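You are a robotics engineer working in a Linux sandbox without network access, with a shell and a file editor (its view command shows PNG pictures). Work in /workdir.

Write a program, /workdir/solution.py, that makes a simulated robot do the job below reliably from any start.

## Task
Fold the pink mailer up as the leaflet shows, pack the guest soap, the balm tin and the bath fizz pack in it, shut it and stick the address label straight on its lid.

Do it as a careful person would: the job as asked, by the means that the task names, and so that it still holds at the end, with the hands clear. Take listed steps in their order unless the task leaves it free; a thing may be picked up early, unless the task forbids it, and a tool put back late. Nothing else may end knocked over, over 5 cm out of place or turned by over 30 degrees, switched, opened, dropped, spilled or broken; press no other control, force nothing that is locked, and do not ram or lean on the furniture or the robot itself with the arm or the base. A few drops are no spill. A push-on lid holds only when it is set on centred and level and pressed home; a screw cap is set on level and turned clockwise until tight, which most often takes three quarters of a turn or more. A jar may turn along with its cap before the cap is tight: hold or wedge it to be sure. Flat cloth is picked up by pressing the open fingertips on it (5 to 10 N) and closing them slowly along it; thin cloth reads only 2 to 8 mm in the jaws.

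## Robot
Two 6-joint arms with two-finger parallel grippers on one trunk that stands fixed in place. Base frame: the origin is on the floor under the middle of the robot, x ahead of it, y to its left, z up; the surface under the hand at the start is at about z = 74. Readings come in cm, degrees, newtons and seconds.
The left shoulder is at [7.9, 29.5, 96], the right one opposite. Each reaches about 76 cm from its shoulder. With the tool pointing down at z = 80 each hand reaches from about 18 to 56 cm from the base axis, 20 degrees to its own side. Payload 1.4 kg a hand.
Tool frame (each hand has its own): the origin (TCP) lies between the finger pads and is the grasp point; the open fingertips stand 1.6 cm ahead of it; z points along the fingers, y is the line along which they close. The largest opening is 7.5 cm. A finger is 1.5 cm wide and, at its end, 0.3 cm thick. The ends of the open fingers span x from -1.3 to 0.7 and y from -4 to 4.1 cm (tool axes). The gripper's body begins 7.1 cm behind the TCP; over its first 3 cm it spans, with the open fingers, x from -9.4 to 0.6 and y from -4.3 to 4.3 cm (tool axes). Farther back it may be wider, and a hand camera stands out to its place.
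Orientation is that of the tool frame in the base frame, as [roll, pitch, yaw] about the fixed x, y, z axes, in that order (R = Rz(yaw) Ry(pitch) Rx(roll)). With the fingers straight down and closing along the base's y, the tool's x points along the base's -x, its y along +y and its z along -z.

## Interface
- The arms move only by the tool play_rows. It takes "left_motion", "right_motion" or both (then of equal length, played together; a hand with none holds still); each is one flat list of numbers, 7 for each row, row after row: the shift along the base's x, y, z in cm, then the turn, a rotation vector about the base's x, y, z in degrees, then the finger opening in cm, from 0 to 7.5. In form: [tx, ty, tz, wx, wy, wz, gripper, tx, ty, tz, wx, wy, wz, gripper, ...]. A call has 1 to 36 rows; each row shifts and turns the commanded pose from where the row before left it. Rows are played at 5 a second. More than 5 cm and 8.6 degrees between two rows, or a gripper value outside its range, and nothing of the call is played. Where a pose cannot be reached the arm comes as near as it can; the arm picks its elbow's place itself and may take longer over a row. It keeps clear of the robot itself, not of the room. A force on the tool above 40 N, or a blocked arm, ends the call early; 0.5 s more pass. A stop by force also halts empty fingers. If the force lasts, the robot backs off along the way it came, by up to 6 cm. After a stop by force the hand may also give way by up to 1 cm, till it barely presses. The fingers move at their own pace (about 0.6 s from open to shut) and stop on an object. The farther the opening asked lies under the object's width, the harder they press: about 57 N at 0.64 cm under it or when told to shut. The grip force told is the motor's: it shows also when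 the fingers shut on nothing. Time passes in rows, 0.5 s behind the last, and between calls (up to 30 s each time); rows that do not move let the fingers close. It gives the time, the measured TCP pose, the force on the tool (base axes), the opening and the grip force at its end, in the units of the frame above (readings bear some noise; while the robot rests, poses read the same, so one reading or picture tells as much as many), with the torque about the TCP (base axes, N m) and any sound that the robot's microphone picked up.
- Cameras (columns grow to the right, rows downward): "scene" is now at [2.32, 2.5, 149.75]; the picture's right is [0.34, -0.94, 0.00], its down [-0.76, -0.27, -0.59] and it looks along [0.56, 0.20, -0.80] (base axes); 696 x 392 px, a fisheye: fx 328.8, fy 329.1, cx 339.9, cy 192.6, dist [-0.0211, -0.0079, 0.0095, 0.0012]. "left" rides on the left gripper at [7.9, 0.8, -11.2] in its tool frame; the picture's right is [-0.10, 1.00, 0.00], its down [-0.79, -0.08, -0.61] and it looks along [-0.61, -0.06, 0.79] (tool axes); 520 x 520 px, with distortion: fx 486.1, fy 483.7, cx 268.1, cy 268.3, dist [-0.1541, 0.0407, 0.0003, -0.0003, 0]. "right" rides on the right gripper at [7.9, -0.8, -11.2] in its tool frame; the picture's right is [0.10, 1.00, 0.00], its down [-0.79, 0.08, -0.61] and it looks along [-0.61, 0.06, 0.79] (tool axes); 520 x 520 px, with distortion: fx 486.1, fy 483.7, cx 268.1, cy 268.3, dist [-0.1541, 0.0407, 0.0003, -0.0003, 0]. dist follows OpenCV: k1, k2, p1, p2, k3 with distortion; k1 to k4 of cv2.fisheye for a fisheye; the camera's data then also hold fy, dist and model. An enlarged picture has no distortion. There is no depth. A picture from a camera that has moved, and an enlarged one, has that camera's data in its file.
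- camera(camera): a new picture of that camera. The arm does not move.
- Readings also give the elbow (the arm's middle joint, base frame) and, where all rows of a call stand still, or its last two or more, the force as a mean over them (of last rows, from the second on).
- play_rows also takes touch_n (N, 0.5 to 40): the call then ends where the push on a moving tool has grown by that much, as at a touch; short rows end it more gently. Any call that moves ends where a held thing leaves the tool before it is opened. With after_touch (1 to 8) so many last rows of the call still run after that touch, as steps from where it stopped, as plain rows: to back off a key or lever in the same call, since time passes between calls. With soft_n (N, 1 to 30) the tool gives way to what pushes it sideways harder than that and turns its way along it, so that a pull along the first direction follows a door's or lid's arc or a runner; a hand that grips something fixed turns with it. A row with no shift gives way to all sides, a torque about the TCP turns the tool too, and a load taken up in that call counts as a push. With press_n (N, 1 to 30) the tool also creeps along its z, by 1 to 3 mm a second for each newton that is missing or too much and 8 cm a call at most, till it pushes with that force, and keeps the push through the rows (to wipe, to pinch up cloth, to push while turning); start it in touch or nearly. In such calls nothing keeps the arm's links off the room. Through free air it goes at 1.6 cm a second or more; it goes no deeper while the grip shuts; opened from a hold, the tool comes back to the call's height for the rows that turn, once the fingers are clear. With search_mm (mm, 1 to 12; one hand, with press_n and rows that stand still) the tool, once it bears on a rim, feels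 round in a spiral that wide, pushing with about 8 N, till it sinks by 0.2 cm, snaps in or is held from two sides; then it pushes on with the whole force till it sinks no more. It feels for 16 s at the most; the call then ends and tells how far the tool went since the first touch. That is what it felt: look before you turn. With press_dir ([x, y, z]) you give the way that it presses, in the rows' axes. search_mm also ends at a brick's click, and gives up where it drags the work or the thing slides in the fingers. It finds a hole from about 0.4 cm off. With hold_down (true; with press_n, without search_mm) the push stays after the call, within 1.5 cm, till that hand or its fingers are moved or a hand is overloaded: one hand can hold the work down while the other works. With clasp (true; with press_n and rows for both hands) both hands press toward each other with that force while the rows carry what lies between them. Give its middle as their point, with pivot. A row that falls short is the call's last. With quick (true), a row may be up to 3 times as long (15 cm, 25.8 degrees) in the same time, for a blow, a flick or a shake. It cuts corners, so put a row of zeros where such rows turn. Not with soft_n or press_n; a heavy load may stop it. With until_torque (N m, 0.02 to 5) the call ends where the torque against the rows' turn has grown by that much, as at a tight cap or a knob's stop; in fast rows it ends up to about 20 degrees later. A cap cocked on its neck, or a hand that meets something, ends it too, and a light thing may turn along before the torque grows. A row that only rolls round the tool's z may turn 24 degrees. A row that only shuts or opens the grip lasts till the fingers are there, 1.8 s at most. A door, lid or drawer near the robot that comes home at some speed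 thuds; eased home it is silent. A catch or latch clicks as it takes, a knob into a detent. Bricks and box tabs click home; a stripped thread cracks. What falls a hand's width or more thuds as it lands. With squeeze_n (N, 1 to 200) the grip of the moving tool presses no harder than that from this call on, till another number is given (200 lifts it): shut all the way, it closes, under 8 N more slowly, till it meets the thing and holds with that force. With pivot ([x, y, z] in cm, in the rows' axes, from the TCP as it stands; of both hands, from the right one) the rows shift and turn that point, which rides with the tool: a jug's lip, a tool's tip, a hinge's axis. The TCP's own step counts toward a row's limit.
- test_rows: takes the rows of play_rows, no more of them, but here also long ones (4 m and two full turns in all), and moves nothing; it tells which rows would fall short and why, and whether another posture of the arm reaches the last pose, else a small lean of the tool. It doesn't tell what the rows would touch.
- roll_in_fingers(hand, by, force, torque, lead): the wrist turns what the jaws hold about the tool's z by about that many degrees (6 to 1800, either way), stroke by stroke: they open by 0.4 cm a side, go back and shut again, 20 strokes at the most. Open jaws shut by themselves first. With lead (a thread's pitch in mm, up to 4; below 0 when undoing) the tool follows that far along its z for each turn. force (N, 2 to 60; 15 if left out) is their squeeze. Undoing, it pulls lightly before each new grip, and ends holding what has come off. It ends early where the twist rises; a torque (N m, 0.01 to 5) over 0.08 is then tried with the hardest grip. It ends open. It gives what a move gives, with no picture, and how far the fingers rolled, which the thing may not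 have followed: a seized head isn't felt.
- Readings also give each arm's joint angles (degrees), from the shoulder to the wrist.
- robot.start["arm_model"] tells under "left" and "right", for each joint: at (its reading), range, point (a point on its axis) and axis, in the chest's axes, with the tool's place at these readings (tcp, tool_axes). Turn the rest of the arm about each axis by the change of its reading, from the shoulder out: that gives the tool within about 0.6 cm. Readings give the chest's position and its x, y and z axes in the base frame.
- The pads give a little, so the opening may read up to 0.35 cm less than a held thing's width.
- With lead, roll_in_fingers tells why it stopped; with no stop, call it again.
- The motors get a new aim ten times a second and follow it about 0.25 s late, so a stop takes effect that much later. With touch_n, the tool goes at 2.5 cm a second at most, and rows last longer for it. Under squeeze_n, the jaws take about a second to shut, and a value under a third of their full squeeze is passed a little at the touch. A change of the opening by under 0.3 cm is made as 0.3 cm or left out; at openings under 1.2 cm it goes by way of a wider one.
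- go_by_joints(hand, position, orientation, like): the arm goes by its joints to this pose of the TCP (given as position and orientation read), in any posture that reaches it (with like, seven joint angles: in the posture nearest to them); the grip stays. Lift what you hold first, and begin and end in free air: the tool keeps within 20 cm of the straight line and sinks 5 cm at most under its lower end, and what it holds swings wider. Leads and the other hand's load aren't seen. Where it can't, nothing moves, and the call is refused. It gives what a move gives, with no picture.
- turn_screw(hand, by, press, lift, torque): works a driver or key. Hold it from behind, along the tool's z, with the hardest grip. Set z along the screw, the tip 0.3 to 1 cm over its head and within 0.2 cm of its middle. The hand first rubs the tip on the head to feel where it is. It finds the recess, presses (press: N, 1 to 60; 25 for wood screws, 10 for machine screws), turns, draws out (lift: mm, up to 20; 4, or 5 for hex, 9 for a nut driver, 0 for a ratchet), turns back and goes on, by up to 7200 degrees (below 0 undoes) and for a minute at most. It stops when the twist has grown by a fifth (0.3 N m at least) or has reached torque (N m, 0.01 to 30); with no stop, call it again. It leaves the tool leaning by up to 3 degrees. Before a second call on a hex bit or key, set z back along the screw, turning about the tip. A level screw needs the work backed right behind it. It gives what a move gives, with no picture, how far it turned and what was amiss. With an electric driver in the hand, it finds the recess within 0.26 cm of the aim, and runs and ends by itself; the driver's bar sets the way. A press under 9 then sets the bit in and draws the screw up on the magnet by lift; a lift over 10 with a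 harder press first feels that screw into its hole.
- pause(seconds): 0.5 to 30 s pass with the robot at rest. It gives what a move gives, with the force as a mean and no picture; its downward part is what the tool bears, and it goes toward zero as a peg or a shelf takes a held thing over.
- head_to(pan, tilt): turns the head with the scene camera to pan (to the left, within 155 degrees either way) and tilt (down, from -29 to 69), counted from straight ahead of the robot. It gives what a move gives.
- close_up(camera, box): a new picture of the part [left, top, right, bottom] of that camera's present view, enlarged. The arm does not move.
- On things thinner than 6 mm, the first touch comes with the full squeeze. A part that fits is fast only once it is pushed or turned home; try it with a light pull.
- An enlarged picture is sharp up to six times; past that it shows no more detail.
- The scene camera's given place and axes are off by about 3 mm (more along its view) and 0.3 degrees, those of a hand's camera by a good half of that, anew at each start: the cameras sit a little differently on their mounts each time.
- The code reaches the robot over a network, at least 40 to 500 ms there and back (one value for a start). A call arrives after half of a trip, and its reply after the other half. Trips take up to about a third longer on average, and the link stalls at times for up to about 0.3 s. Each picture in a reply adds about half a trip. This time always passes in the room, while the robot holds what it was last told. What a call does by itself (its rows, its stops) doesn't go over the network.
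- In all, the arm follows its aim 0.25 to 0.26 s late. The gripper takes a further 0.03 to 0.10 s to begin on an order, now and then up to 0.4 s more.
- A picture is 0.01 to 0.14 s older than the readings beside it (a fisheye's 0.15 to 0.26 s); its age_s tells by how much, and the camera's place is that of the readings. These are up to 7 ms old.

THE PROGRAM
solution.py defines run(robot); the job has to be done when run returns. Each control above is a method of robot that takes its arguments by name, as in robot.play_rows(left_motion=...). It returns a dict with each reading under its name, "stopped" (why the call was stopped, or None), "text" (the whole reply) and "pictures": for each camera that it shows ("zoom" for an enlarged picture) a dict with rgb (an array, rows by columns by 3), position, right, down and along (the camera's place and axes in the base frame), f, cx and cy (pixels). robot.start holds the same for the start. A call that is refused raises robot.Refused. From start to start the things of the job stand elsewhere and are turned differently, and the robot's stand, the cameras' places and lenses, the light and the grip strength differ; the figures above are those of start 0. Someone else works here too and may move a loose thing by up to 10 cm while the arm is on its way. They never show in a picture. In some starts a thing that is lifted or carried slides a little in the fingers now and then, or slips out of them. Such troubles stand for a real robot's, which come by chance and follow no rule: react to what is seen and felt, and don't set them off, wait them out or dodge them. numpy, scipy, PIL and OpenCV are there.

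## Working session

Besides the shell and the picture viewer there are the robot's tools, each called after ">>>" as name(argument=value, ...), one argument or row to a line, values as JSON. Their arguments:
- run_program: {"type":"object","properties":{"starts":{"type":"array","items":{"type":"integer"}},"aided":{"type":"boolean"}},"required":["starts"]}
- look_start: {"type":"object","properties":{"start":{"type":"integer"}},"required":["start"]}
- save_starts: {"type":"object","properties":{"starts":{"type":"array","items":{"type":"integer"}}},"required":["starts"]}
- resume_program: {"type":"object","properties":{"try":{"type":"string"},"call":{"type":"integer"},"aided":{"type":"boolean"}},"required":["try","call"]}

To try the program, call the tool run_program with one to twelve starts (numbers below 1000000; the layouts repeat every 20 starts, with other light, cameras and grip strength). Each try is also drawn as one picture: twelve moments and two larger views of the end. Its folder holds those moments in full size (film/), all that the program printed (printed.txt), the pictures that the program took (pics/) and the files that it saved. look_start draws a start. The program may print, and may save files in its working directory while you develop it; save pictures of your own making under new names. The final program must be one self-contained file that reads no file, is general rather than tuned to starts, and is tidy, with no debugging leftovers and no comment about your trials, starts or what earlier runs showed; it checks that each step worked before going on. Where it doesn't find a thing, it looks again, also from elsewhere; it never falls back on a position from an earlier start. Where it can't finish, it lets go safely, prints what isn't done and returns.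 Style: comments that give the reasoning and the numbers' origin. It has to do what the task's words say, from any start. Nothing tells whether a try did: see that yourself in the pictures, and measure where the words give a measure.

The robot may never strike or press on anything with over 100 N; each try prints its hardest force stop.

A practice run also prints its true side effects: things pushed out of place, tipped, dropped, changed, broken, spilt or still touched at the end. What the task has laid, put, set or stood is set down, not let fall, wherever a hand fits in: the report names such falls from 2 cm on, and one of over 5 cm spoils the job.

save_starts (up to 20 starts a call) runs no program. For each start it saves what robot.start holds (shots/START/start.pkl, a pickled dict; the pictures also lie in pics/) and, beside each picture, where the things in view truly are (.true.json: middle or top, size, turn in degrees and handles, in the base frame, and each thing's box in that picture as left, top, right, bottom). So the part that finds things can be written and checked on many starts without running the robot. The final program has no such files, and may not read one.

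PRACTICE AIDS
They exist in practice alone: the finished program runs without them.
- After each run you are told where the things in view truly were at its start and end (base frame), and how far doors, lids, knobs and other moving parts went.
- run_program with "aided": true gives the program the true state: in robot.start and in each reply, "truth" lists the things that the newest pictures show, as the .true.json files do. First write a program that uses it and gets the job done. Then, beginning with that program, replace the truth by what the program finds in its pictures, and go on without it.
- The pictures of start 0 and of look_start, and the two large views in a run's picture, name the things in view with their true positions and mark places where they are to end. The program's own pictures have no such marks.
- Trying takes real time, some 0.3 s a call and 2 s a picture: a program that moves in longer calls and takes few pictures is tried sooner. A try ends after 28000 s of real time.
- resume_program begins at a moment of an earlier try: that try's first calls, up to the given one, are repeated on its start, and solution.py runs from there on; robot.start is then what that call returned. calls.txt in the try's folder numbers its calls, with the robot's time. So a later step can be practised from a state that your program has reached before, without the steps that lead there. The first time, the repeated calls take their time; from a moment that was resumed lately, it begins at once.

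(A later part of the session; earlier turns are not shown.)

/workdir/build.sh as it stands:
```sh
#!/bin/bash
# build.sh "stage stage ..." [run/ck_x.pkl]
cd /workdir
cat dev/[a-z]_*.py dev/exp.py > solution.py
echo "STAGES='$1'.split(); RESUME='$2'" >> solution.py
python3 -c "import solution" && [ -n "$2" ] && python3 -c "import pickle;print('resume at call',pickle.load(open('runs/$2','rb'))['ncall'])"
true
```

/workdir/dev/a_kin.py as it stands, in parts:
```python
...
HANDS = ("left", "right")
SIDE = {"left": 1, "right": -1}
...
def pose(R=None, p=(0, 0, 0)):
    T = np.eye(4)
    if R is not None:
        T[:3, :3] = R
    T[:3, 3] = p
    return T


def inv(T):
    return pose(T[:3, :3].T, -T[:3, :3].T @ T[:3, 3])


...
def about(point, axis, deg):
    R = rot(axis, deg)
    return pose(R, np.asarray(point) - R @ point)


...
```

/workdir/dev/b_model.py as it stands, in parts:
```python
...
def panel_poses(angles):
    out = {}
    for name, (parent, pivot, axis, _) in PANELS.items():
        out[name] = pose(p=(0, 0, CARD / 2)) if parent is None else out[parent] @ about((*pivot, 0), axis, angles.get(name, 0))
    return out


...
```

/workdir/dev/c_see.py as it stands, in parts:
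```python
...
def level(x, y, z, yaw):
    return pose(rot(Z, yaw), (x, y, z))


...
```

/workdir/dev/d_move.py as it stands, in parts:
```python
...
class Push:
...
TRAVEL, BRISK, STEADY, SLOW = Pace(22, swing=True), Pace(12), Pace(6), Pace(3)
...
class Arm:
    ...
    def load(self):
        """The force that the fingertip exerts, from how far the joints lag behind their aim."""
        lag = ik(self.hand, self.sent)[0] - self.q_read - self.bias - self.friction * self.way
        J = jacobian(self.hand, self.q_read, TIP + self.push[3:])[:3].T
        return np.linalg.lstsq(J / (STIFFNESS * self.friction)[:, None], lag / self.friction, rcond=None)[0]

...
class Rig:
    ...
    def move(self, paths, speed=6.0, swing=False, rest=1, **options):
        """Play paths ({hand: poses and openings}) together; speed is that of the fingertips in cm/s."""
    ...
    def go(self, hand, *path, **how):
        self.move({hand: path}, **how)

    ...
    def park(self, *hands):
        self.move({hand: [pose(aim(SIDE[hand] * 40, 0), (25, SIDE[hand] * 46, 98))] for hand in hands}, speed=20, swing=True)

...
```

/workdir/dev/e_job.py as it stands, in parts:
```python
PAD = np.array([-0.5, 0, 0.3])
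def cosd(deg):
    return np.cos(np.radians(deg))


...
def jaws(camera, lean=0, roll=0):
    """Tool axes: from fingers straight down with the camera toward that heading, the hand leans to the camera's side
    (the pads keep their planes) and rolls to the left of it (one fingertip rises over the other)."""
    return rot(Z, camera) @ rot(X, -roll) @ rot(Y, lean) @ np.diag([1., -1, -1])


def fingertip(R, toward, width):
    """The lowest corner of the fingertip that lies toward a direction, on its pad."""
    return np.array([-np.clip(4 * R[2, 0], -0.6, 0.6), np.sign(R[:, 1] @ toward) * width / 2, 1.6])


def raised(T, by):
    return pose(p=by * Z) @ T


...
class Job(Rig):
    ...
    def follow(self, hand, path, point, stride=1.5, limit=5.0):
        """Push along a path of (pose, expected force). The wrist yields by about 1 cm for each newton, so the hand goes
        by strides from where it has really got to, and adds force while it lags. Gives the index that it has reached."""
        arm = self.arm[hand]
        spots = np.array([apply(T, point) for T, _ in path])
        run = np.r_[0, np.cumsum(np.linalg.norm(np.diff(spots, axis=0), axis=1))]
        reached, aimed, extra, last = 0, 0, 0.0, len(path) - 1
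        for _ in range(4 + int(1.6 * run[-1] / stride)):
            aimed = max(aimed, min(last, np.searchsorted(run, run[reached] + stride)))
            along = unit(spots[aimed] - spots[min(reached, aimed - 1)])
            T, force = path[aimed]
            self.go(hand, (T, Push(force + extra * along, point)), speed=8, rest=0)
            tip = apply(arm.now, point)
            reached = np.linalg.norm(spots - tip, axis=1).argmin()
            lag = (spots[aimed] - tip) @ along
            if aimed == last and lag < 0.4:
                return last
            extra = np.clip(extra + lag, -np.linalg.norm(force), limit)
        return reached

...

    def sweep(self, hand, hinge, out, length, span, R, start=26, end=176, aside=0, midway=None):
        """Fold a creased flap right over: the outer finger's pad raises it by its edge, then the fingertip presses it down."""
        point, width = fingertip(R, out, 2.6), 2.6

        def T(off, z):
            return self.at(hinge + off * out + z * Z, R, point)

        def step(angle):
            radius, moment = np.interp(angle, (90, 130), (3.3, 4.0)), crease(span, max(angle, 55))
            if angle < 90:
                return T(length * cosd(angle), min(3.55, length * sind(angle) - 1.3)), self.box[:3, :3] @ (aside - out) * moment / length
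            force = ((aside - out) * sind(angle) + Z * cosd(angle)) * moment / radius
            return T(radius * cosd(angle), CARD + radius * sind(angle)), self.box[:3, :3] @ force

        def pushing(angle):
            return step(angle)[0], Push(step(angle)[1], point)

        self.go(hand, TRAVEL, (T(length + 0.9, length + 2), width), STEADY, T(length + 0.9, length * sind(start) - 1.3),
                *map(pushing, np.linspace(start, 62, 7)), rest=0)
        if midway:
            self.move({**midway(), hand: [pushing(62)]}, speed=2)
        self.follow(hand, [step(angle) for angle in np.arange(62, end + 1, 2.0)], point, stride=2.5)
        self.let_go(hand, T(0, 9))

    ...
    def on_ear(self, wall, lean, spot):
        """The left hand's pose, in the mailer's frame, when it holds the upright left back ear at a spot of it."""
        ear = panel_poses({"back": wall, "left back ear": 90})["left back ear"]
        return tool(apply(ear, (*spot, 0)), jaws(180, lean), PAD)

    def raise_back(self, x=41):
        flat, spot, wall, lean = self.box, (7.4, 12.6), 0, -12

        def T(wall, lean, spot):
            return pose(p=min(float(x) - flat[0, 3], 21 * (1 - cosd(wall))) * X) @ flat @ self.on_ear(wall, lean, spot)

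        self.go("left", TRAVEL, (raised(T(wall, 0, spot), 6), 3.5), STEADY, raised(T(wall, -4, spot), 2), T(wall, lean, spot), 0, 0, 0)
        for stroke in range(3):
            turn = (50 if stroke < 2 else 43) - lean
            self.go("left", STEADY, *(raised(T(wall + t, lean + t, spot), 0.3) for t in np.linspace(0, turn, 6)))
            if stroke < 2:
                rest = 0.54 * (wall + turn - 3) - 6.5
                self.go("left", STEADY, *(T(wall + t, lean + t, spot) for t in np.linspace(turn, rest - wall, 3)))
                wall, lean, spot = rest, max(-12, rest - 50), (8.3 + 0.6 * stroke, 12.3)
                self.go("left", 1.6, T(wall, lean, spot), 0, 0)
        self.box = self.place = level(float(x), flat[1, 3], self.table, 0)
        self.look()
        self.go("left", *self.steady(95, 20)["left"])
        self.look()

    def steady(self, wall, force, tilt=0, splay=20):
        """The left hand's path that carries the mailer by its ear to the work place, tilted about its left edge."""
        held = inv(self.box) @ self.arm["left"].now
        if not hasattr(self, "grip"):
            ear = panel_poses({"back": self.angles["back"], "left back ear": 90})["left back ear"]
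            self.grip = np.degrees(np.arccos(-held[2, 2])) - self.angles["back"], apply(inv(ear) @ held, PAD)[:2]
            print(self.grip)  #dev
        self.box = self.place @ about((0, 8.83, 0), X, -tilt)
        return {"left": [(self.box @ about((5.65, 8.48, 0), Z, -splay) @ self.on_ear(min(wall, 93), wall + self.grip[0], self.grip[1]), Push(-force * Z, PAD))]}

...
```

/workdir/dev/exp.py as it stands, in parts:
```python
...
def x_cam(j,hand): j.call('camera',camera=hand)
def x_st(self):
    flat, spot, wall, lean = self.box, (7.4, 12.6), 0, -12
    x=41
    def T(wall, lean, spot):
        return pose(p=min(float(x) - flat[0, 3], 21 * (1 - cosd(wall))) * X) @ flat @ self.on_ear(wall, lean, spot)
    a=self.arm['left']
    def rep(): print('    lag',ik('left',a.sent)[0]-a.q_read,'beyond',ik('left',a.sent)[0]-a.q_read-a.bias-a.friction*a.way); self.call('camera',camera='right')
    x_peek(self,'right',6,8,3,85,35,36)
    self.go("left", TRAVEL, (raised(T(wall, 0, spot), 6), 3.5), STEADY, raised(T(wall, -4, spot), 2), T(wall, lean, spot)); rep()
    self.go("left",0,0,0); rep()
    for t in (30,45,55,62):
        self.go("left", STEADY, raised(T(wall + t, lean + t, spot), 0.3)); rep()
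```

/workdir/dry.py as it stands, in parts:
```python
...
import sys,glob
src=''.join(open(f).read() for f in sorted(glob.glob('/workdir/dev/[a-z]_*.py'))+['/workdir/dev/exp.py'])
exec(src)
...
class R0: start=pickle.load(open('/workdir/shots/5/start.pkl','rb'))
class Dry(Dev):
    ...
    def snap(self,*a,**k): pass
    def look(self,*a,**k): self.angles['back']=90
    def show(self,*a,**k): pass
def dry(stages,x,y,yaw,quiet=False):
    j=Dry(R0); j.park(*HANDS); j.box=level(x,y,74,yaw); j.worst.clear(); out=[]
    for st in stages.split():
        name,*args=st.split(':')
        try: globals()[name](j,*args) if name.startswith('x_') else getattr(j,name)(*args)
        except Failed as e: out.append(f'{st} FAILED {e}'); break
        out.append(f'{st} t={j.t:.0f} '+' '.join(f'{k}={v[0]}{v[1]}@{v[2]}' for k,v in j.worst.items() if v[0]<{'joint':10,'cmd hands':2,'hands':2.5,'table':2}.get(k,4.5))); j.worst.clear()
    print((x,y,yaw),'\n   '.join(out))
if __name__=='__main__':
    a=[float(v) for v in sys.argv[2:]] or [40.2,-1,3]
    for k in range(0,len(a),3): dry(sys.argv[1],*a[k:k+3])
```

View /workdir/pics/m.png

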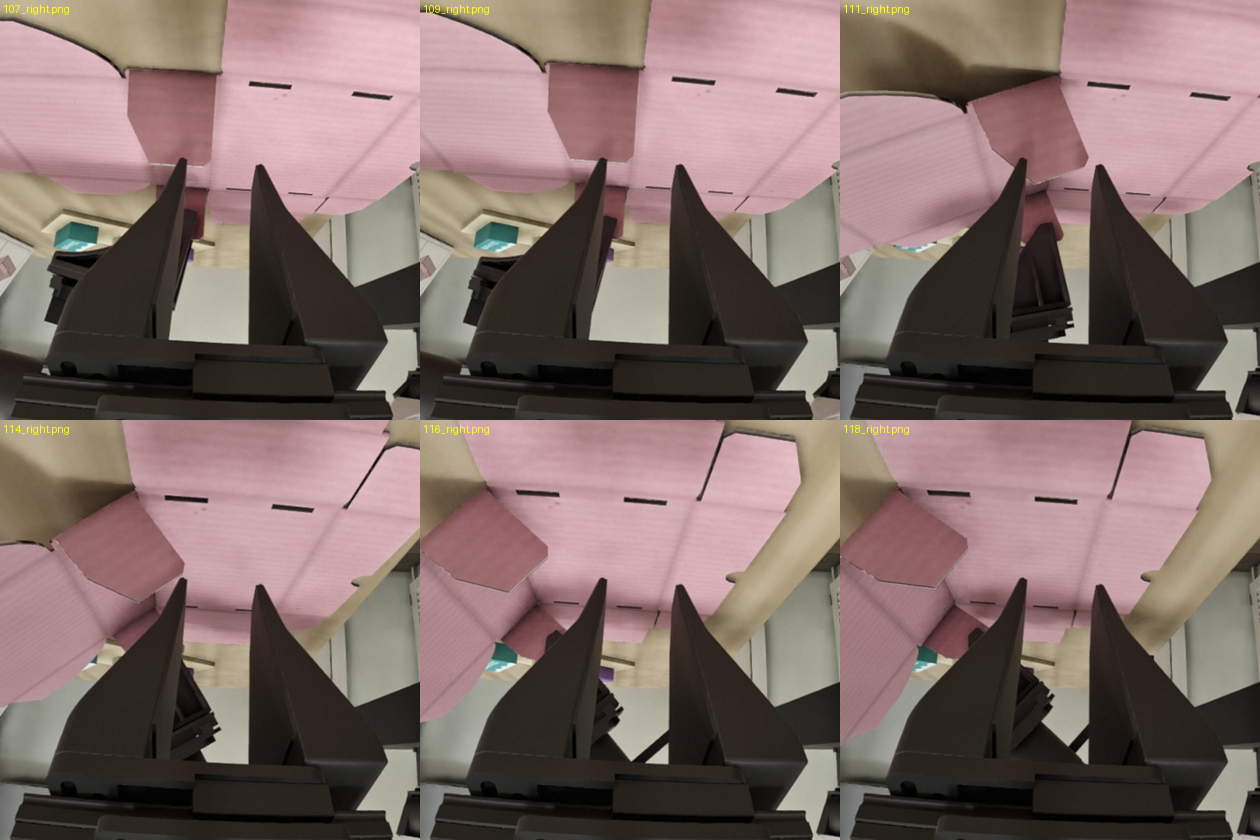

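```bash
cd /workdir && python3 - <<'EOF'
s=open('dev/exp.py').read()
s=s[:s.index("def x_st")]
open('dev/exp.py','w').write(s)
s=open('dev/e_job.py').read()
a=s.index("    def raise_back"); b=s.index("    def steady")
s=s[:a]+'''    def take_ear(self, lean, spot):
        T = [self.box @ self.on_ear(self.angles["back"], max(lean, least), spot) for least in (0, -4, -90)]
        self.go("left", TRAVEL, (raised(T[0], 4.5), 3.5), STEADY, raised(T[1], 2), T[2], rest=2)
        self.go("left", 0, 0)
        ear = self.box @ panel_poses({"back": self.angles["back"], "left back ear": 90})["left back ear"]
        self.grip = inv(ear) @ self.arm["left"].now

    def holding(self, box, wall, ear=90):
        return box @ panel_poses({"back": wall, "left back ear": ear})["left back ear"] @ self.grip

    def raise_back(self, x=41):
        self.place = level(float(x), 0, self.table, 0)
        for _ in range(4):
            start, wall = self.box, self.angles["back"]

            def carried(angle, height):
                ahead = min(self.place[0, 3] - start[0, 3], 21 * (cosd(wall) - cosd(angle)))
                return self.holding(pose(p=(ahead, 0, height)) @ start, angle)

            lean = max(-12, wall - 48)
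            self.take_ear(lean, (min(8.7, 7.4 + wall / 25), 12.4))
            top = min(wall + 50 - lean, 88)
            self.go("left", STEADY, *(carried(angle, 1.0) for angle in np.linspace(wall + 5, top, 6)))
            if wall - lean > 43:
                break
            self.go("left", STEADY, *(carried(angle, 0.5) for angle in np.linspace(top, 0.54 * top - 8, 4)))
            self.go("left", 3.5, raised(self.arm["left"].goal, 3))
            self.look()
        self.go("left", STEADY, self.holding(raised(self.place, 0.5), 90))
        self.move(self.steady(20))
        self.look()

    def steady(self, force, tilt=0, splay=20):
        """The left hand's path that carries the mailer by its ear to the work place, tilted about its left edge."""
        self.box = self.place @ about((0, 8.83, 0), X, -tilt)
        return {"left": [(self.holding(self.box, 93, 90 - splay), Push(-force * Z, PAD))]}

    def fold_front(self):
        self.move(self.steady(15, 12))
        self.sweep("right", (-5.65, -3, 0), -X, 5.4, 17.2, jaws(-90, 32, -8), 0, 164, 0.5 * Y, lambda: self.steady(20))
        self.look()
'''
s=s.replace("if aimed == last and lag < 0.4:","if aimed == last and (lag < 0.4 or extra > 2):")
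open('dev/e_job.py','w').write(s)
s=open('dry.py').read()
s=s.replace("def look(self,*a,**k): self.angles['back']=90","""def look(self,*a,**k):
        import inspect
        who=inspect.stack()[1].function
        if who=='raise_back': self.angles['back']={0:24,24:35}.get(round(self.angles['back']),92)""")
s=s.replace("j=Dry(R0); j.park(*HANDS); j.box=level(x,y,74,yaw); j.worst.clear(); out=[]","""j=Dry(R0); j.park(*HANDS); j.box=level(x,y,74,yaw)
    if CK: j.load('/workdir/runs/'+CK)
    j.worst.clear(); out=[]""")
s=s.replace("if __name__=='__main__':","CK=None\nif __name__=='__main__':\n    if sys.argv[-1].endswith('.pkl'): CK=sys.argv.pop()")
open('dry.py','w').write(s)
EOF
cat > B <<'EOF'
#!/bin/bash
cd /workdir; python3 dry.py "$@"; ./build.sh "$@"
EOF
chmod +x B; ./B "raise_back fold_front" 046_start11/ck_fold_back_ear_right.pkl
```

```text
(40.2, -1, 3) raise_back t=211 cmd trunk=2.7[9]@88
   fold_front t=232 cmd trunk=2.8[9]@89 table=1.3[9]@89
resume at call 73
```

>>> resume_program(
  try="046_start11",
  call=73,
  aided=true,
)

```text
start 11: the program ran to its end; ended at 232 s after 26 calls; force stops 0; side effects: gift box left back ear is still touched; picture: runs/049_start11/film.png
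truly, at the start (base frame, cm): pink mailer middle [33.3, 1.5, 74.1], turned -95.0 degrees; guest soap middle [45.3, 34.4, 75.9], turned -127.0 degrees; pink mailer inside top [33.7, 1.5, 74.3], turned -95.0 degrees; balm tin middle [51.6, 29.7, 75.8], turned -127.0 degrees; bath fizz pack middle [57.8, 25.0, 76.0], turned -127.0 degrees; address label middle [50.7, -42.9, 81.5], turned -78.0 degrees; pink mailer right outer wall middle [32.3, -9.9, 74.1], turned to -0.0 degrees (shut 90.0, open 0.0); pink mailer right wall top middle [32.1, -12.9, 74.1], turned to 0.0 degrees (shut 90.0, open 0.0); pink mailer right inner wall middle [31.8, -15.8, 74.1], turned to 0.0 degrees (shut 90.0, open 0.0); pink mailer right front ear middle [24.2, -8.7, 74.1], turned to -0.0 degrees (shut 90.0, open 0.0); pink mailer right back ear middle [40.5, -10.1, 74.1], turned to 0.0 degrees (shut 90.0, open 0.0); pink mailer front wall middle [25.1, 2.3, 74.1], turned to -0.0 degrees (shut 90.0, open 0.0); pink mailer back wall middle [41.6, 0.8, 74.1], turned to -0.0 degrees (shut 90.0, open 0.0); pink mailer right lid wing middle [49.0, -9.5, 74.1], turned to 0.0 degrees (shut 90.0, open 0.0); pink mailer lid middle [49.7, 0.1, 74.1], turned to -0.0 degrees (shut 90.0, open 0.0); pink mailer left outer wall middle [34.3, 13.0, 74.1], turned to -0.0 degrees (shut 90.0, open 0.0)
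truly, at the end (base frame, cm): pink mailer middle [41.0, 0.1, 74.2], turned -94.0 degrees; guest soap middle [45.3, 34.4, 75.9], turned -127.0 degrees; pink mailer inside top [41.4, 0.1, 74.3], turned -94.0 degrees; balm tin middle [51.6, 29.7, 75.8], turned -127.0 degrees; bath fizz pack middle [57.8, 25.0, 76.0], turned -127.0 degrees; pink mailer left back ear middle [44.9, 9.1, 76.7], turned to 72.0 degrees (shut 90.0, open 0.0); pink mailer left outer wall middle [41.7, 11.6, 74.2], turned to 1.0 degrees (shut 90.0, open 0.0); pink mailer left wall top middle [41.9, 14.6, 74.2], turned to 0.1 degrees (shut 90.0, open 0.0); pink mailer left inner wall middle [42.1, 17.5, 74.3], turned to -0.0 degrees (shut 90.0, open 0.0); pink mailer left lid wing middle [47.5, 9.3, 85.1], turned to 0.0 degrees (shut 90.0, open 0.0); pink mailer left front ear middle [33.5, 11.6, 74.3], turned to 1.4 degrees (shut 90.0, open 0.0); pink mailer lid middle [46.9, -0.3, 84.9], turned to -1.4 degrees (shut 90.0, open 0.0); pink mailer back wall middle [46.6, -0.3, 76.8], turned to 89.3 degrees (shut 90.0, open 0.0); pink mailer right lid wing middle [46.2, -9.9, 85.1], turned to 0.0 degrees (shut 90.0, open 0.0); pink mailer front wall middle [32.7, 0.6, 74.2], turned to 1.0 degrees (shut 90.0, open 0.0); pink mailer tuck flap middle [47.1, -0.3, 92.7], turned to -0.1 degrees (shut 90.0, open 0.0)
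truly, parts that move: pink mailer right outer wall turns from 90 (shut) to 0 (open) degrees: -0 at the start, -0 to 0.4 on the way, 0.4 at the end; pink mailer right wall top turns from 90 (shut) to 0 (open) degrees: 0 at the start, 0 to 0.4 on the way, 0.4 at the end; pink mailer right inner wall turns from 90 (shut) to 0 (open) degrees: 0 at the start, 0 to 0 on the way, -0 at the end; pink mailer right front ear turns from 90 (shut) to 0 (open) degrees: -0 at the start, -0 to 0.9 on the way, 0.9 at the end; pink mailer right back ear turns from 90 (shut) to 0 (open) degrees: 0 at the start, 0 to 100.3 on the way, 99.7 at the end; pink mailer front wall turns from 90 (shut) to 0 (open) degrees: -0 at the start, -0 to 1.5 on the way, 1 at the end; pink mailer back wall turns from 90 (shut) to 0 (open) degrees: -0 at the start, -0 to 92.5 on the way, 89.3 at the end; pink mailer right lid wing turns from 90 (shut) to 0 (open) degrees: 0 at the start, 0 to 0 on the way, 0 at the end
```

```bash
cd /workdir && ./L 4 2 450 60
```

```text
runs/049_start11
74 l[6.7 8.4 3.1] e[ 0.1 -0.1 0.2] f[-0.1 0. -0.8] w3.5/0 box[ 0.5 -0.3 0.2] 0/0 LBe=92 RBe=100
75 l[6.7 8.4 3.1] e[ 0.1 -0.1 0.2] f[-0.1 0.1 -1.1] w0.2/55 box[ 0.4 -0.6 0.2] -1/0 LBe=90 RBe=100
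76 l[12. 9.1 3.3] e[-0.2 0.2 -0.1] f[-0.4 -0.1 1.8] w0.2/55 box[8.5 0.3 0.3] -2/2 B=59 LBe=90 RBe=100
77 l[7.4 8.5 3.9] e[ 0.1 -0. 0.1] f[-0.3 0.2 0.3] w0.2/55 box[ 2.4 -0.7 0.4] 0/1 B=25 LBe=88 RBe=100
78 l[7.4 8.5 6.5] e[ 0. 0. -0.2] f[-0.3 0.2 1. ] w3.5/0 box[ 2.4 -0.6 0.1] 0/0 B=24 LBe=88 RBe=100
79 snap look 110 box[ 2.4 -0.6 0.1] 0/0 B=24 LBe=88 RBe=100
80 l[5.9 8.4 3.9] e[ 0.2 -0.1 0.2] f[-0.2 -0. -1.2] w3.5/0 box[ 0.5 -0.3 0.1] 0/0 B=24 LBe=88 RBe=100
81 l[5.9 8.4 3.9] e[ 0.2 -0.1 0.2] f[-0.2 -0. -1.2] w0.2/55 box[ 0.4 -0.6 0.2] 0/0 B=24 LBe=90 RBe=100
82 l[9.1 9.1 3. ] e[-0.2 0.2 -0.1] f[-1.2 0.1 2.4] w0.2/55 box[6.7 0.3 0.3] -3/1 B=84 LBe=91 RBe=100
83 l[7.9 8.7 4.7] e[0.2 0.1 0.3] f[-0.3 -0.1 -0.5] w0.2/55 box[ 3.5 -0.6 0.6] 2/2 B=39 LBe=87 RBe=100
84 l[7.7 8.7 6.9] e[ 0. 0.1 -0.4] f[ 0. -0.2 0.2] w3.5/0 box[ 3.5 -0.6 0.1] 1/0 B=37 LBe=87 RBe=100
85 snap look 118 box[ 3.5 -0.6 0.1] 1/0 B=37 LBe=87 RBe=100
86 l[5.2 8.5 4.4] e[0.2 0. 0.5] f[-0.5 -0.3 -2.1] w3.5/0 box[ 0.5 -0.3 0.1] 0/0 B=37 LBe=87 RBe=100
87 l[5.3 8.5 4.5] e[0.3 0. 0.6] f[-0.5 -0.4 -3.4] w0.2/55 box[ 0.4 -0.7 0.2] 0/0 B=37 LBe=89 RBe=100
88 l[5.4 9. 3.3] e[-0.4 0.3 -0.3] f[ 0. -0.2 1.2] w0.2/55 box[3.6 0. 0.3] -2/1 B=85 LBe=90 RBe=100
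89 l[5.4 8.9 3. ] e[0. 0.3 0. ] f[-1.5 -0.2 2.5] w0.2/55 box[3.7 0.1 0.2] -1/0 B=89 LBe=92 RBe=100
90 l[ 0.7 10.3 3.1] e[-0.8 0.4 -0.5] f[ 3.6 -1.6 -22.7] w0.2/55 box[-0.1 0.1 0.1] -4/0 B=92 LBe=74 RBe=100
91 snap look 125 box[-0.1 0.1 0.1] -4/0 B=92 LBe~74 RBe=100
== raise_back done: call 91 t 213.3
92 l[ 1.2 10.3 3.5] e[-0.3 0.4 -0. ] f[ 3.8 1. -17.3] w0.2/55 box[-0.1 0.1 0. ] -4/11 B=90 LBe~74 LFe=10 Lo=11 RBe=100
93 r[-13.4 -12.3 8.1] e[-5.2 -9.3 4.7] f[ 1.2 2.3 -1.5] w2.6/0 box[-0.1 0.1 0. ] -4/11 B=90 LBe~74 LFe=10 Lo=11 RBe~100
94 r[-7.1 -1.8 4.6] e[1.1 1.2 1.1] f[ 0.6 -0.7 -0.8] w2.6/0 box[0. 0.1 0. ] -4/11 B=90 LBe~74 LFe=10 Lo=11 RBe=100
95 l[ 1.1 10.1 3.4] e[-0.4 0.2 -0.1] f[ 0.4 -0.4 -18.8] w0.2/56 r[-6.8 -2.2 4.3] e[1.4 0.8 0.8] f[ 0.4 0.2 -0.1] w2.6/0 box[0. 0.1 0.1] -4/0 B=89 LBe~74 RBe=100
96 r[-2.4 -1.3 5.4] e[3.2 1.7 1.9] f[ 0.4 0.4 -0.9] w2.6/0 box[0. 0.1 0.1] -4/0 B=89 LBe~74 RBe=100
97 r[-2.5 -3.1 0.8] e[-0.7 -0.1 -0.6] f[-0.3 -0.4 0.7] w2.6/0 box[0. 0.1 0.2] -4/0 B=89 LBe~74 RBe=100
98 r[-4.1 -2.5 9.7] e[0.3 0. 0.2] f[ 0.3 0.8 -1.7] w2.6/0 box[0. 0.1 0.2] -4/0 B=89 LBe~74 RBe=100
99 snap look 134 box[0. 0.1 0.2] -4/0 B=89 LBe=72 RBe=100
== fold_front done: call 99 t 231.4
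```

View /workdir/pics/m.png

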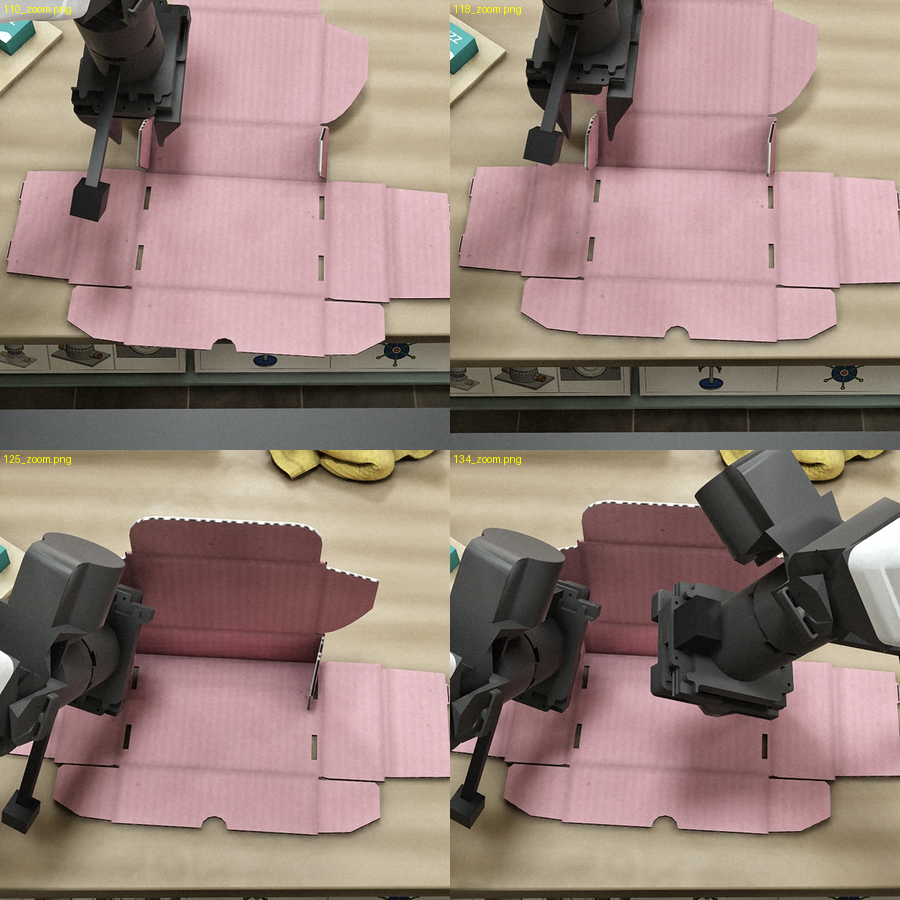

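```bash
cd /workdir && python3 - <<'EOF'
s=open('dev/e_job.py').read()
a=s.index('        self.move(self.steady(20))')
s=s[:a]+'''        self.go("left", (self.holding(self.place, 93, 70), Push(-20 * Z, PAD)))
        self.look()

    def tilted(self, hand, angle):
        """Paths for the hand that holds the mailer: one tips it about the edge on its own side, the other lays it back."""
        flat, held = self.box, inv(self.box) @ self.arm[hand].goal

        def tip(angle):
            self.box = flat @ about((0, SIDE[hand] * 8.83, 0), X, -SIDE[hand] * angle)
            return {hand: [(self.box @ held, Push(-(15 if angle else 20) * Z, PAD))]}

        self.move(tip(angle))
        return lambda: tip(0)

    def fold_front(self):
        self.sweep("right", (-5.65, -3, 0), -X, 5.4, 17.2, jaws(-90, 32, -8), -8, 164, 0.5 * Y, self.tilted("left", 13))
        self.look()
'''
s=s.replace("self.box[:3, :3] @ (aside - out) * moment / length","self.box[:3, :3] @ (aside - out) * (moment / length + 2.5 * cosd(angle) ** 2)")
open('dev/e_job.py','w').write(s)
EOF
./B "fold_front" 049_start11/ck_raise_back.pkl
```

```text
(40.2, -1, 3) fold_front t=234 cmd hands=1.4[11, 5]@95 cmd trunk=2.6[9]@92
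resume at call 91
```

>>> resume_program(
  try="049_start11",
  call=91,
  aided=true,
)

```text
start 11: the program ran to its end; ended at 231 s after 9 calls; force stops 0; side effects: gift box left back ear is still touched; picture: runs/050_start11/film.png
truly, at the start (base frame, cm): pink mailer middle [33.3, 1.5, 74.1], turned -95.0 degrees; guest soap middle [45.3, 34.4, 75.9], turned -127.0 degrees; pink mailer inside top [33.7, 1.5, 74.3], turned -95.0 degrees; balm tin middle [51.6, 29.7, 75.8], turned -127.0 degrees; bath fizz pack middle [57.8, 25.0, 76.0], turned -127.0 degrees; address label middle [50.7, -42.9, 81.5], turned -78.0 degrees; pink mailer right outer wall middle [32.3, -9.9, 74.1], turned to -0.0 degrees (shut 90.0, open 0.0); pink mailer right wall top middle [32.1, -12.9, 74.1], turned to 0.0 degrees (shut 90.0, open 0.0); pink mailer right inner wall middle [31.8, -15.8, 74.1], turned to 0.0 degrees (shut 90.0, open 0.0); pink mailer right front ear middle [24.2, -8.7, 74.1], turned to -0.0 degrees (shut 90.0, open 0.0); pink mailer right back ear middle [40.5, -10.1, 74.1], turned to 0.0 degrees (shut 90.0, open 0.0); pink mailer front wall middle [25.1, 2.3, 74.1], turned to -0.0 degrees (shut 90.0, open 0.0); pink mailer back wall middle [41.6, 0.8, 74.1], turned to -0.0 degrees (shut 90.0, open 0.0); pink mailer right lid wing middle [49.0, -9.5, 74.1], turned to 0.0 degrees (shut 90.0, open 0.0); pink mailer lid middle [49.7, 0.1, 74.1], turned to -0.0 degrees (shut 90.0, open 0.0); pink mailer left outer wall middle [34.3, 13.0, 74.1], turned to -0.0 degrees (shut 90.0, open 0.0)
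truly, at the end (base frame, cm): pink mailer middle [41.0, 0.2, 74.1], turned -92.0 degrees; guest soap middle [45.3, 34.4, 75.9], turned -127.0 degrees; pink mailer inside top [41.4, 0.2, 74.3], turned -92.0 degrees; balm tin middle [51.6, 29.7, 75.8], turned -127.0 degrees; bath fizz pack middle [57.8, 25.0, 76.0], turned -127.0 degrees; pink mailer left back ear middle [44.6, 9.4, 76.7], turned to 70.3 degrees (shut 90.0, open 0.0); pink mailer left outer wall middle [41.4, 11.7, 74.2], turned to 1.0 degrees (shut 90.0, open 0.0); pink mailer left wall top middle [41.5, 14.7, 74.2], turned to 0.1 degrees (shut 90.0, open 0.0); pink mailer left inner wall middle [41.6, 17.6, 74.3], turned to -0.1 degrees (shut 90.0, open 0.0); pink mailer left lid wing middle [47.2, 9.6, 85.1], turned to -0.0 degrees (shut 90.0, open 0.0); pink mailer left front ear middle [33.2, 11.4, 74.3], turned to 1.4 degrees (shut 90.0, open 0.0); pink mailer back wall middle [46.7, 0.0, 76.8], turned to 89.0 degrees (shut 90.0, open 0.0); pink mailer lid middle [46.9, 0.0, 84.9], turned to -1.1 degrees (shut 90.0, open 0.0); pink mailer front wall middle [32.7, 0.5, 74.2], turned to 1.4 degrees (shut 90.0, open 0.0); pink mailer right front ear middle [32.4, -10.5, 74.2], turned to 0.5 degrees (shut 90.0, open 0.0); pink mailer tuck flap middle [47.1, 0.0, 92.7], turned to 1.2 degrees (shut 90.0, open 0.0)
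truly, parts that move: pink mailer right outer wall turns from 90 (shut) to 0 (open) degrees: -0 at the start, -0 to 0.6 on the way, 0.5 at the end; pink mailer right wall top turns from 90 (shut) to 0 (open) degrees: 0 at the start, 0 to 0 on the way, 0 at the end; pink mailer right inner wall turns from 90 (shut) to 0 (open) degrees: 0 at the start, 0 to 0 on the way, -0 at the end; pink mailer right front ear turns from 90 (shut) to 0 (open) degrees: -0 at the start, -0 to 0.5 on the way, 0.5 at the end; pink mailer right back ear turns from 90 (shut) to 0 (open) degrees: 0 at the start, 0 to 100.3 on the way, 99.8 at the end; pink mailer front wall turns from 90 (shut) to 0 (open) degrees: -0 at the start, -0 to 2.3 on the way, 1.4 at the end; pink mailer back wall turns from 90 (shut) to 0 (open) degrees: -0 at the start, -0 to 89.1 on the way, 89 at the end; pink mailer right lid wing turns from 90 (shut) to 0 (open) degrees: 0 at the start, 0 to 0.2 on the way, 0.2 at the end
```

```bash
cd /workdir && ./L 1 1 450 60
```

```text
runs/050_start11
92 l[ 0.6 10.2 3. ] e[-0.8 0.6 -0.5] f[ 3.2 1.9 -17.3] w0.2/55 box[ 0.1 -0.2 -0.2] 1/11 B=89 LBe~74 LFe=10 Lo=11 RBe=100
93 r[-12.5 -11. 7.8] e[-4.4 -8. 4.3] f[ 0.9 2.5 -1.4] w2.6/0 box[ 0.2 -0.3 -0.2] 1/11 B=89 LBe~74 LFe=10 Lo=11 RBe~100
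94 r[-6.6 -1.6 4.8] e[1.6 1.4 1.4] f[ 0.4 -0.3 -0.9] w2.6/0 box[ 0.6 -0.2 -0.1] 2/11 B=89 LBe~74 LFe=10 Lo=11 RBe=100
95 l[ 0.5 10.1 2.9] e[-0.9 0.5 -0.7] f[ -1.1 0.1 -16.5] w0.2/55 r[-6.5 -1.9 4.4] e[1.7 1.1 0.9] f[-0. -0.5 1.3] w2.6/0 box[ 0.6 -0.2 0.1] 2/0 B=89 LBe~74 RBe=100
96 r[-2.5 -1.3 5.3] e[3.1 1.7 1.7] f[-0.1 0.2 -0.3] w2.6/0 box[ 0.6 -0.2 0.1] 2/0 B=89 LBe~74 RBe=100
97 r[-2.5 -3.2 0.8] e[-0.6 -0.2 -0.7] f[-0.2 -0.1 0.1] w2.6/0 box[ 0.6 -0.2 0.1] 2/0 B=89 LBe~74 RBe=100
98 r[-2.3 -3.1 1. ] e[-0.5 -0.1 -0.4] f[ 1. 0.7 -1.4] w2.6/0 box[ 0.6 -0.2 0.1] 2/0 B=89 LBe~74 RBe=100
99 r[-4.2 -2.4 9.7] e[0.3 0.1 0.2] f[ 0.6 1.6 -3.5] w2.6/0 box[ 0.6 -0.2 0.1] 2/0 B=89 LBe~74 RBe=100
100 snap look 135 box[ 0.6 -0.2 0.1] 2/0 B=89 LBe=70 RBe=100
== fold_front done: call 100 t 231.2
```

```bash
cd /workdir && python3 - <<'EOF'
s=open('dev/e_job.py').read()
s=s.replace("start=26, end=176, aside=0, midway=None):","start=26, end=176, aside=0, midway=None, width=2.6):").replace("point, width = fingertip(R, out, 2.6), 2.6","point = fingertip(R, out, width or -0.8)")
s=s.replace('jaws(-90, 32, -8), -8, 164, 0.5 * Y, self.tilted("left", 13))','jaws(-90, 32, -16), -8, 164, 0.5 * Y, self.tilted("left", 13), 0)')
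open('dev/e_job.py','w').write(s)
EOF
./B "fold_front" 049_start11/ck_raise_back.pkl
```

```text
(40.2, -1, 3) fold_front t=234 cmd trunk=2.6[9]@92
resume at call 91
```

>>> resume_program(
  try="049_start11",
  call=91,
  aided=true,
)

```text
start 11: the program ran to its end; ended at 232 s after 9 calls; force stops 0; side effects: gift box left back ear is still touched; picture: runs/051_start11/film.png
truly, at the start (base frame, cm): pink mailer middle [33.3, 1.5, 74.1], turned -95.0 degrees; guest soap middle [45.3, 34.4, 75.9], turned -127.0 degrees; pink mailer inside top [33.7, 1.5, 74.3], turned -95.0 degrees; balm tin middle [51.6, 29.7, 75.8], turned -127.0 degrees; bath fizz pack middle [57.8, 25.0, 76.0], turned -127.0 degrees; address label middle [50.7, -42.9, 81.5], turned -78.0 degrees; pink mailer right outer wall middle [32.3, -9.9, 74.1], turned to -0.0 degrees (shut 90.0, open 0.0); pink mailer right wall top middle [32.1, -12.9, 74.1], turned to 0.0 degrees (shut 90.0, open 0.0); pink mailer right inner wall middle [31.8, -15.8, 74.1], turned to 0.0 degrees (shut 90.0, open 0.0); pink mailer right front ear middle [24.2, -8.7, 74.1], turned to -0.0 degrees (shut 90.0, open 0.0); pink mailer right back ear middle [40.5, -10.1, 74.1], turned to 0.0 degrees (shut 90.0, open 0.0); pink mailer front wall middle [25.1, 2.3, 74.1], turned to -0.0 degrees (shut 90.0, open 0.0); pink mailer back wall middle [41.6, 0.8, 74.1], turned to -0.0 degrees (shut 90.0, open 0.0); pink mailer right lid wing middle [49.0, -9.5, 74.1], turned to 0.0 degrees (shut 90.0, open 0.0); pink mailer lid middle [49.7, 0.1, 74.1], turned to -0.0 degrees (shut 90.0, open 0.0); pink mailer left outer wall middle [34.3, 13.0, 74.1], turned to -0.0 degrees (shut 90.0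, open 0.0)
truly, at the end (base frame, cm): pink mailer middle [41.1, 0.1, 74.1], turned -91.0 degrees; pink mailer inside top [41.5, 0.1, 74.3], turned -91.0 degrees; balm tin middle [51.6, 29.7, 75.8], turned -127.0 degrees; bath fizz pack middle [57.8, 25.0, 76.0], turned -127.0 degrees; address label middle [50.7, -42.9, 81.5], turned -78.0 degrees; pink mailer left back ear middle [44.7, 9.3, 76.7], turned to 69.8 degrees (shut 90.0, open 0.0); pink mailer left outer wall middle [41.4, 11.6, 74.2], turned to 1.0 degrees (shut 90.0, open 0.0); pink mailer left wall top middle [41.5, 14.5, 74.2], turned to 0.1 degrees (shut 90.0, open 0.0); pink mailer left inner wall middle [41.5, 17.5, 74.3], turned to -0.1 degrees (shut 90.0, open 0.0); pink mailer left lid wing middle [47.3, 9.5, 85.1], turned to -0.0 degrees (shut 90.0, open 0.0); pink mailer left front ear middle [33.2, 11.2, 74.2], turned to 1.3 degrees (shut 90.0, open 0.0); pink mailer front wall middle [32.9, 0.3, 74.2], turned to 0.2 degrees (shut 90.0, open 0.0); pink mailer back wall middle [46.8, -0.1, 76.8], turned to 88.9 degrees (shut 90.0, open 0.0); pink mailer lid middle [47.1, -0.1, 84.9], turned to -1.1 degrees (shut 90.0, open 0.0); pink mailer right front ear middle [32.7, -10.7, 74.2], turned to 0.5 degrees (shut 90.0, open 0.0); pink mailer right lid wing middle [46.9, -9.7, 85.1], turned to 0.2 degrees (shut 90.0, open 0.0)
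truly, parts that move: pink mailer right outer wall turns from 90 (shut) to 0 (open) degrees: -0 at the start, -0 to 0.6 on the way, 0.6 at the end; pink mailer right wall top turns from 90 (shut) to 0 (open) degrees: 0 at the start, 0 to 0.1 on the way, 0.1 at the end; pink mailer right inner wall turns from 90 (shut) to 0 (open) degrees: 0 at the start, 0 to 0 on the way, 0 at the end; pink mailer right front ear turns from 90 (shut) to 0 (open) degrees: -0 at the start, -0 to 0.5 on the way, 0.5 at the end; pink mailer right back ear turns from 90 (shut) to 0 (open) degrees: 0 at the start, 0 to 99.8 on the way, 99.8 at the end; pink mailer front wall turns from 90 (shut) to 0 (open) degrees: -0 at the start, -0 to 1.3 on the way, 0.2 at the end; pink mailer back wall turns from 90 (shut) to 0 (open) degrees: -0 at the start, -0 to 89.1 on the way, 88.9 at the end; pink mailer right lid wing turns from 90 (shut) to 0 (open) degrees: 0 at the start, 0 to 0.2 on the way, 0.2 at the end
```

```bash
cd /workdir && ./L 1 1 450 60
```

```text
runs/051_start11
92 l[ 0.6 10.2 3. ] e[-0.8 0.6 -0.5] f[ 3.2 1.9 -17.3] w0.2/55 box[ 0.1 -0.2 -0.2] 1/11 B=89 LBe=71 LFe=10 Lo=11 RBe=100
93 r[-12.4 -14.4 7.5] e[ -4.2 -11.4 4. ] f[0.4 0.1 4.3] w0.4/0 box[ 0.2 -0.3 -0.2] 1/11 B=89 LBe=71 LFe=10 Lo=11 RBe~100
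94 r[-7.3 -2.2 3.8] e[0.9 0.8 0.3] f[-1. -2.1 4.3] w0.0/42 box[ 0.8 -0.3 -0. ] 3/12 B=89 LBe=71 LFe=12 Lo=12 RBe=100
95 l[ 0.5 10.1 2.8] e[-0.9 0.5 -0.7] f[ -1. 0.1 -16.3] w0.2/55 r[-6.8 -1.9 4.6] e[1.4 1.1 1.2] f[ 1.3 1. -1.7] w0.0/42 box[ 0.7 -0.3 0.1] 3/0 B=89 LBe=70 RBe=100
96 r[-2.7 -1.1 5.8] e[2.9 1.9 2.3] f[-0.9 -0.6 1.5] w0.0/41 box[ 0.7 -0.3 0.1] 3/0 B=89 LBe=70 RBe=100
97 r[-1.9 -2.8 1.1] e[-0. 0.2 -0.5] f[-2.9 -2.1 2.9] w0.0/41 box[ 0.7 -0.3 0.1] 3/0 B=89 LBe=70 RBe=100
98 r[-1.9 -2.6 1.1] e[-0.1 0.4 -0.2] f[-1. -1.4 1.3] w0.0/42 box[ 0.7 -0.3 0.1] 3/0 B=89 LBe=70 RBe=100
99 r[-5.9 -2.4 9.5] e[0.2 0.1 0.3] f[ 0.2 0.8 -1.5] w0.0/42 box[ 0.7 -0.3 0.1] 3/0 B=89 LBe=70 RBe=100
100 snap look 136 box[ 0.7 -0.3 0.1] 3/0 B=89 LBe=70 RBe~100
== fold_front done: call 100 t 232.2
```

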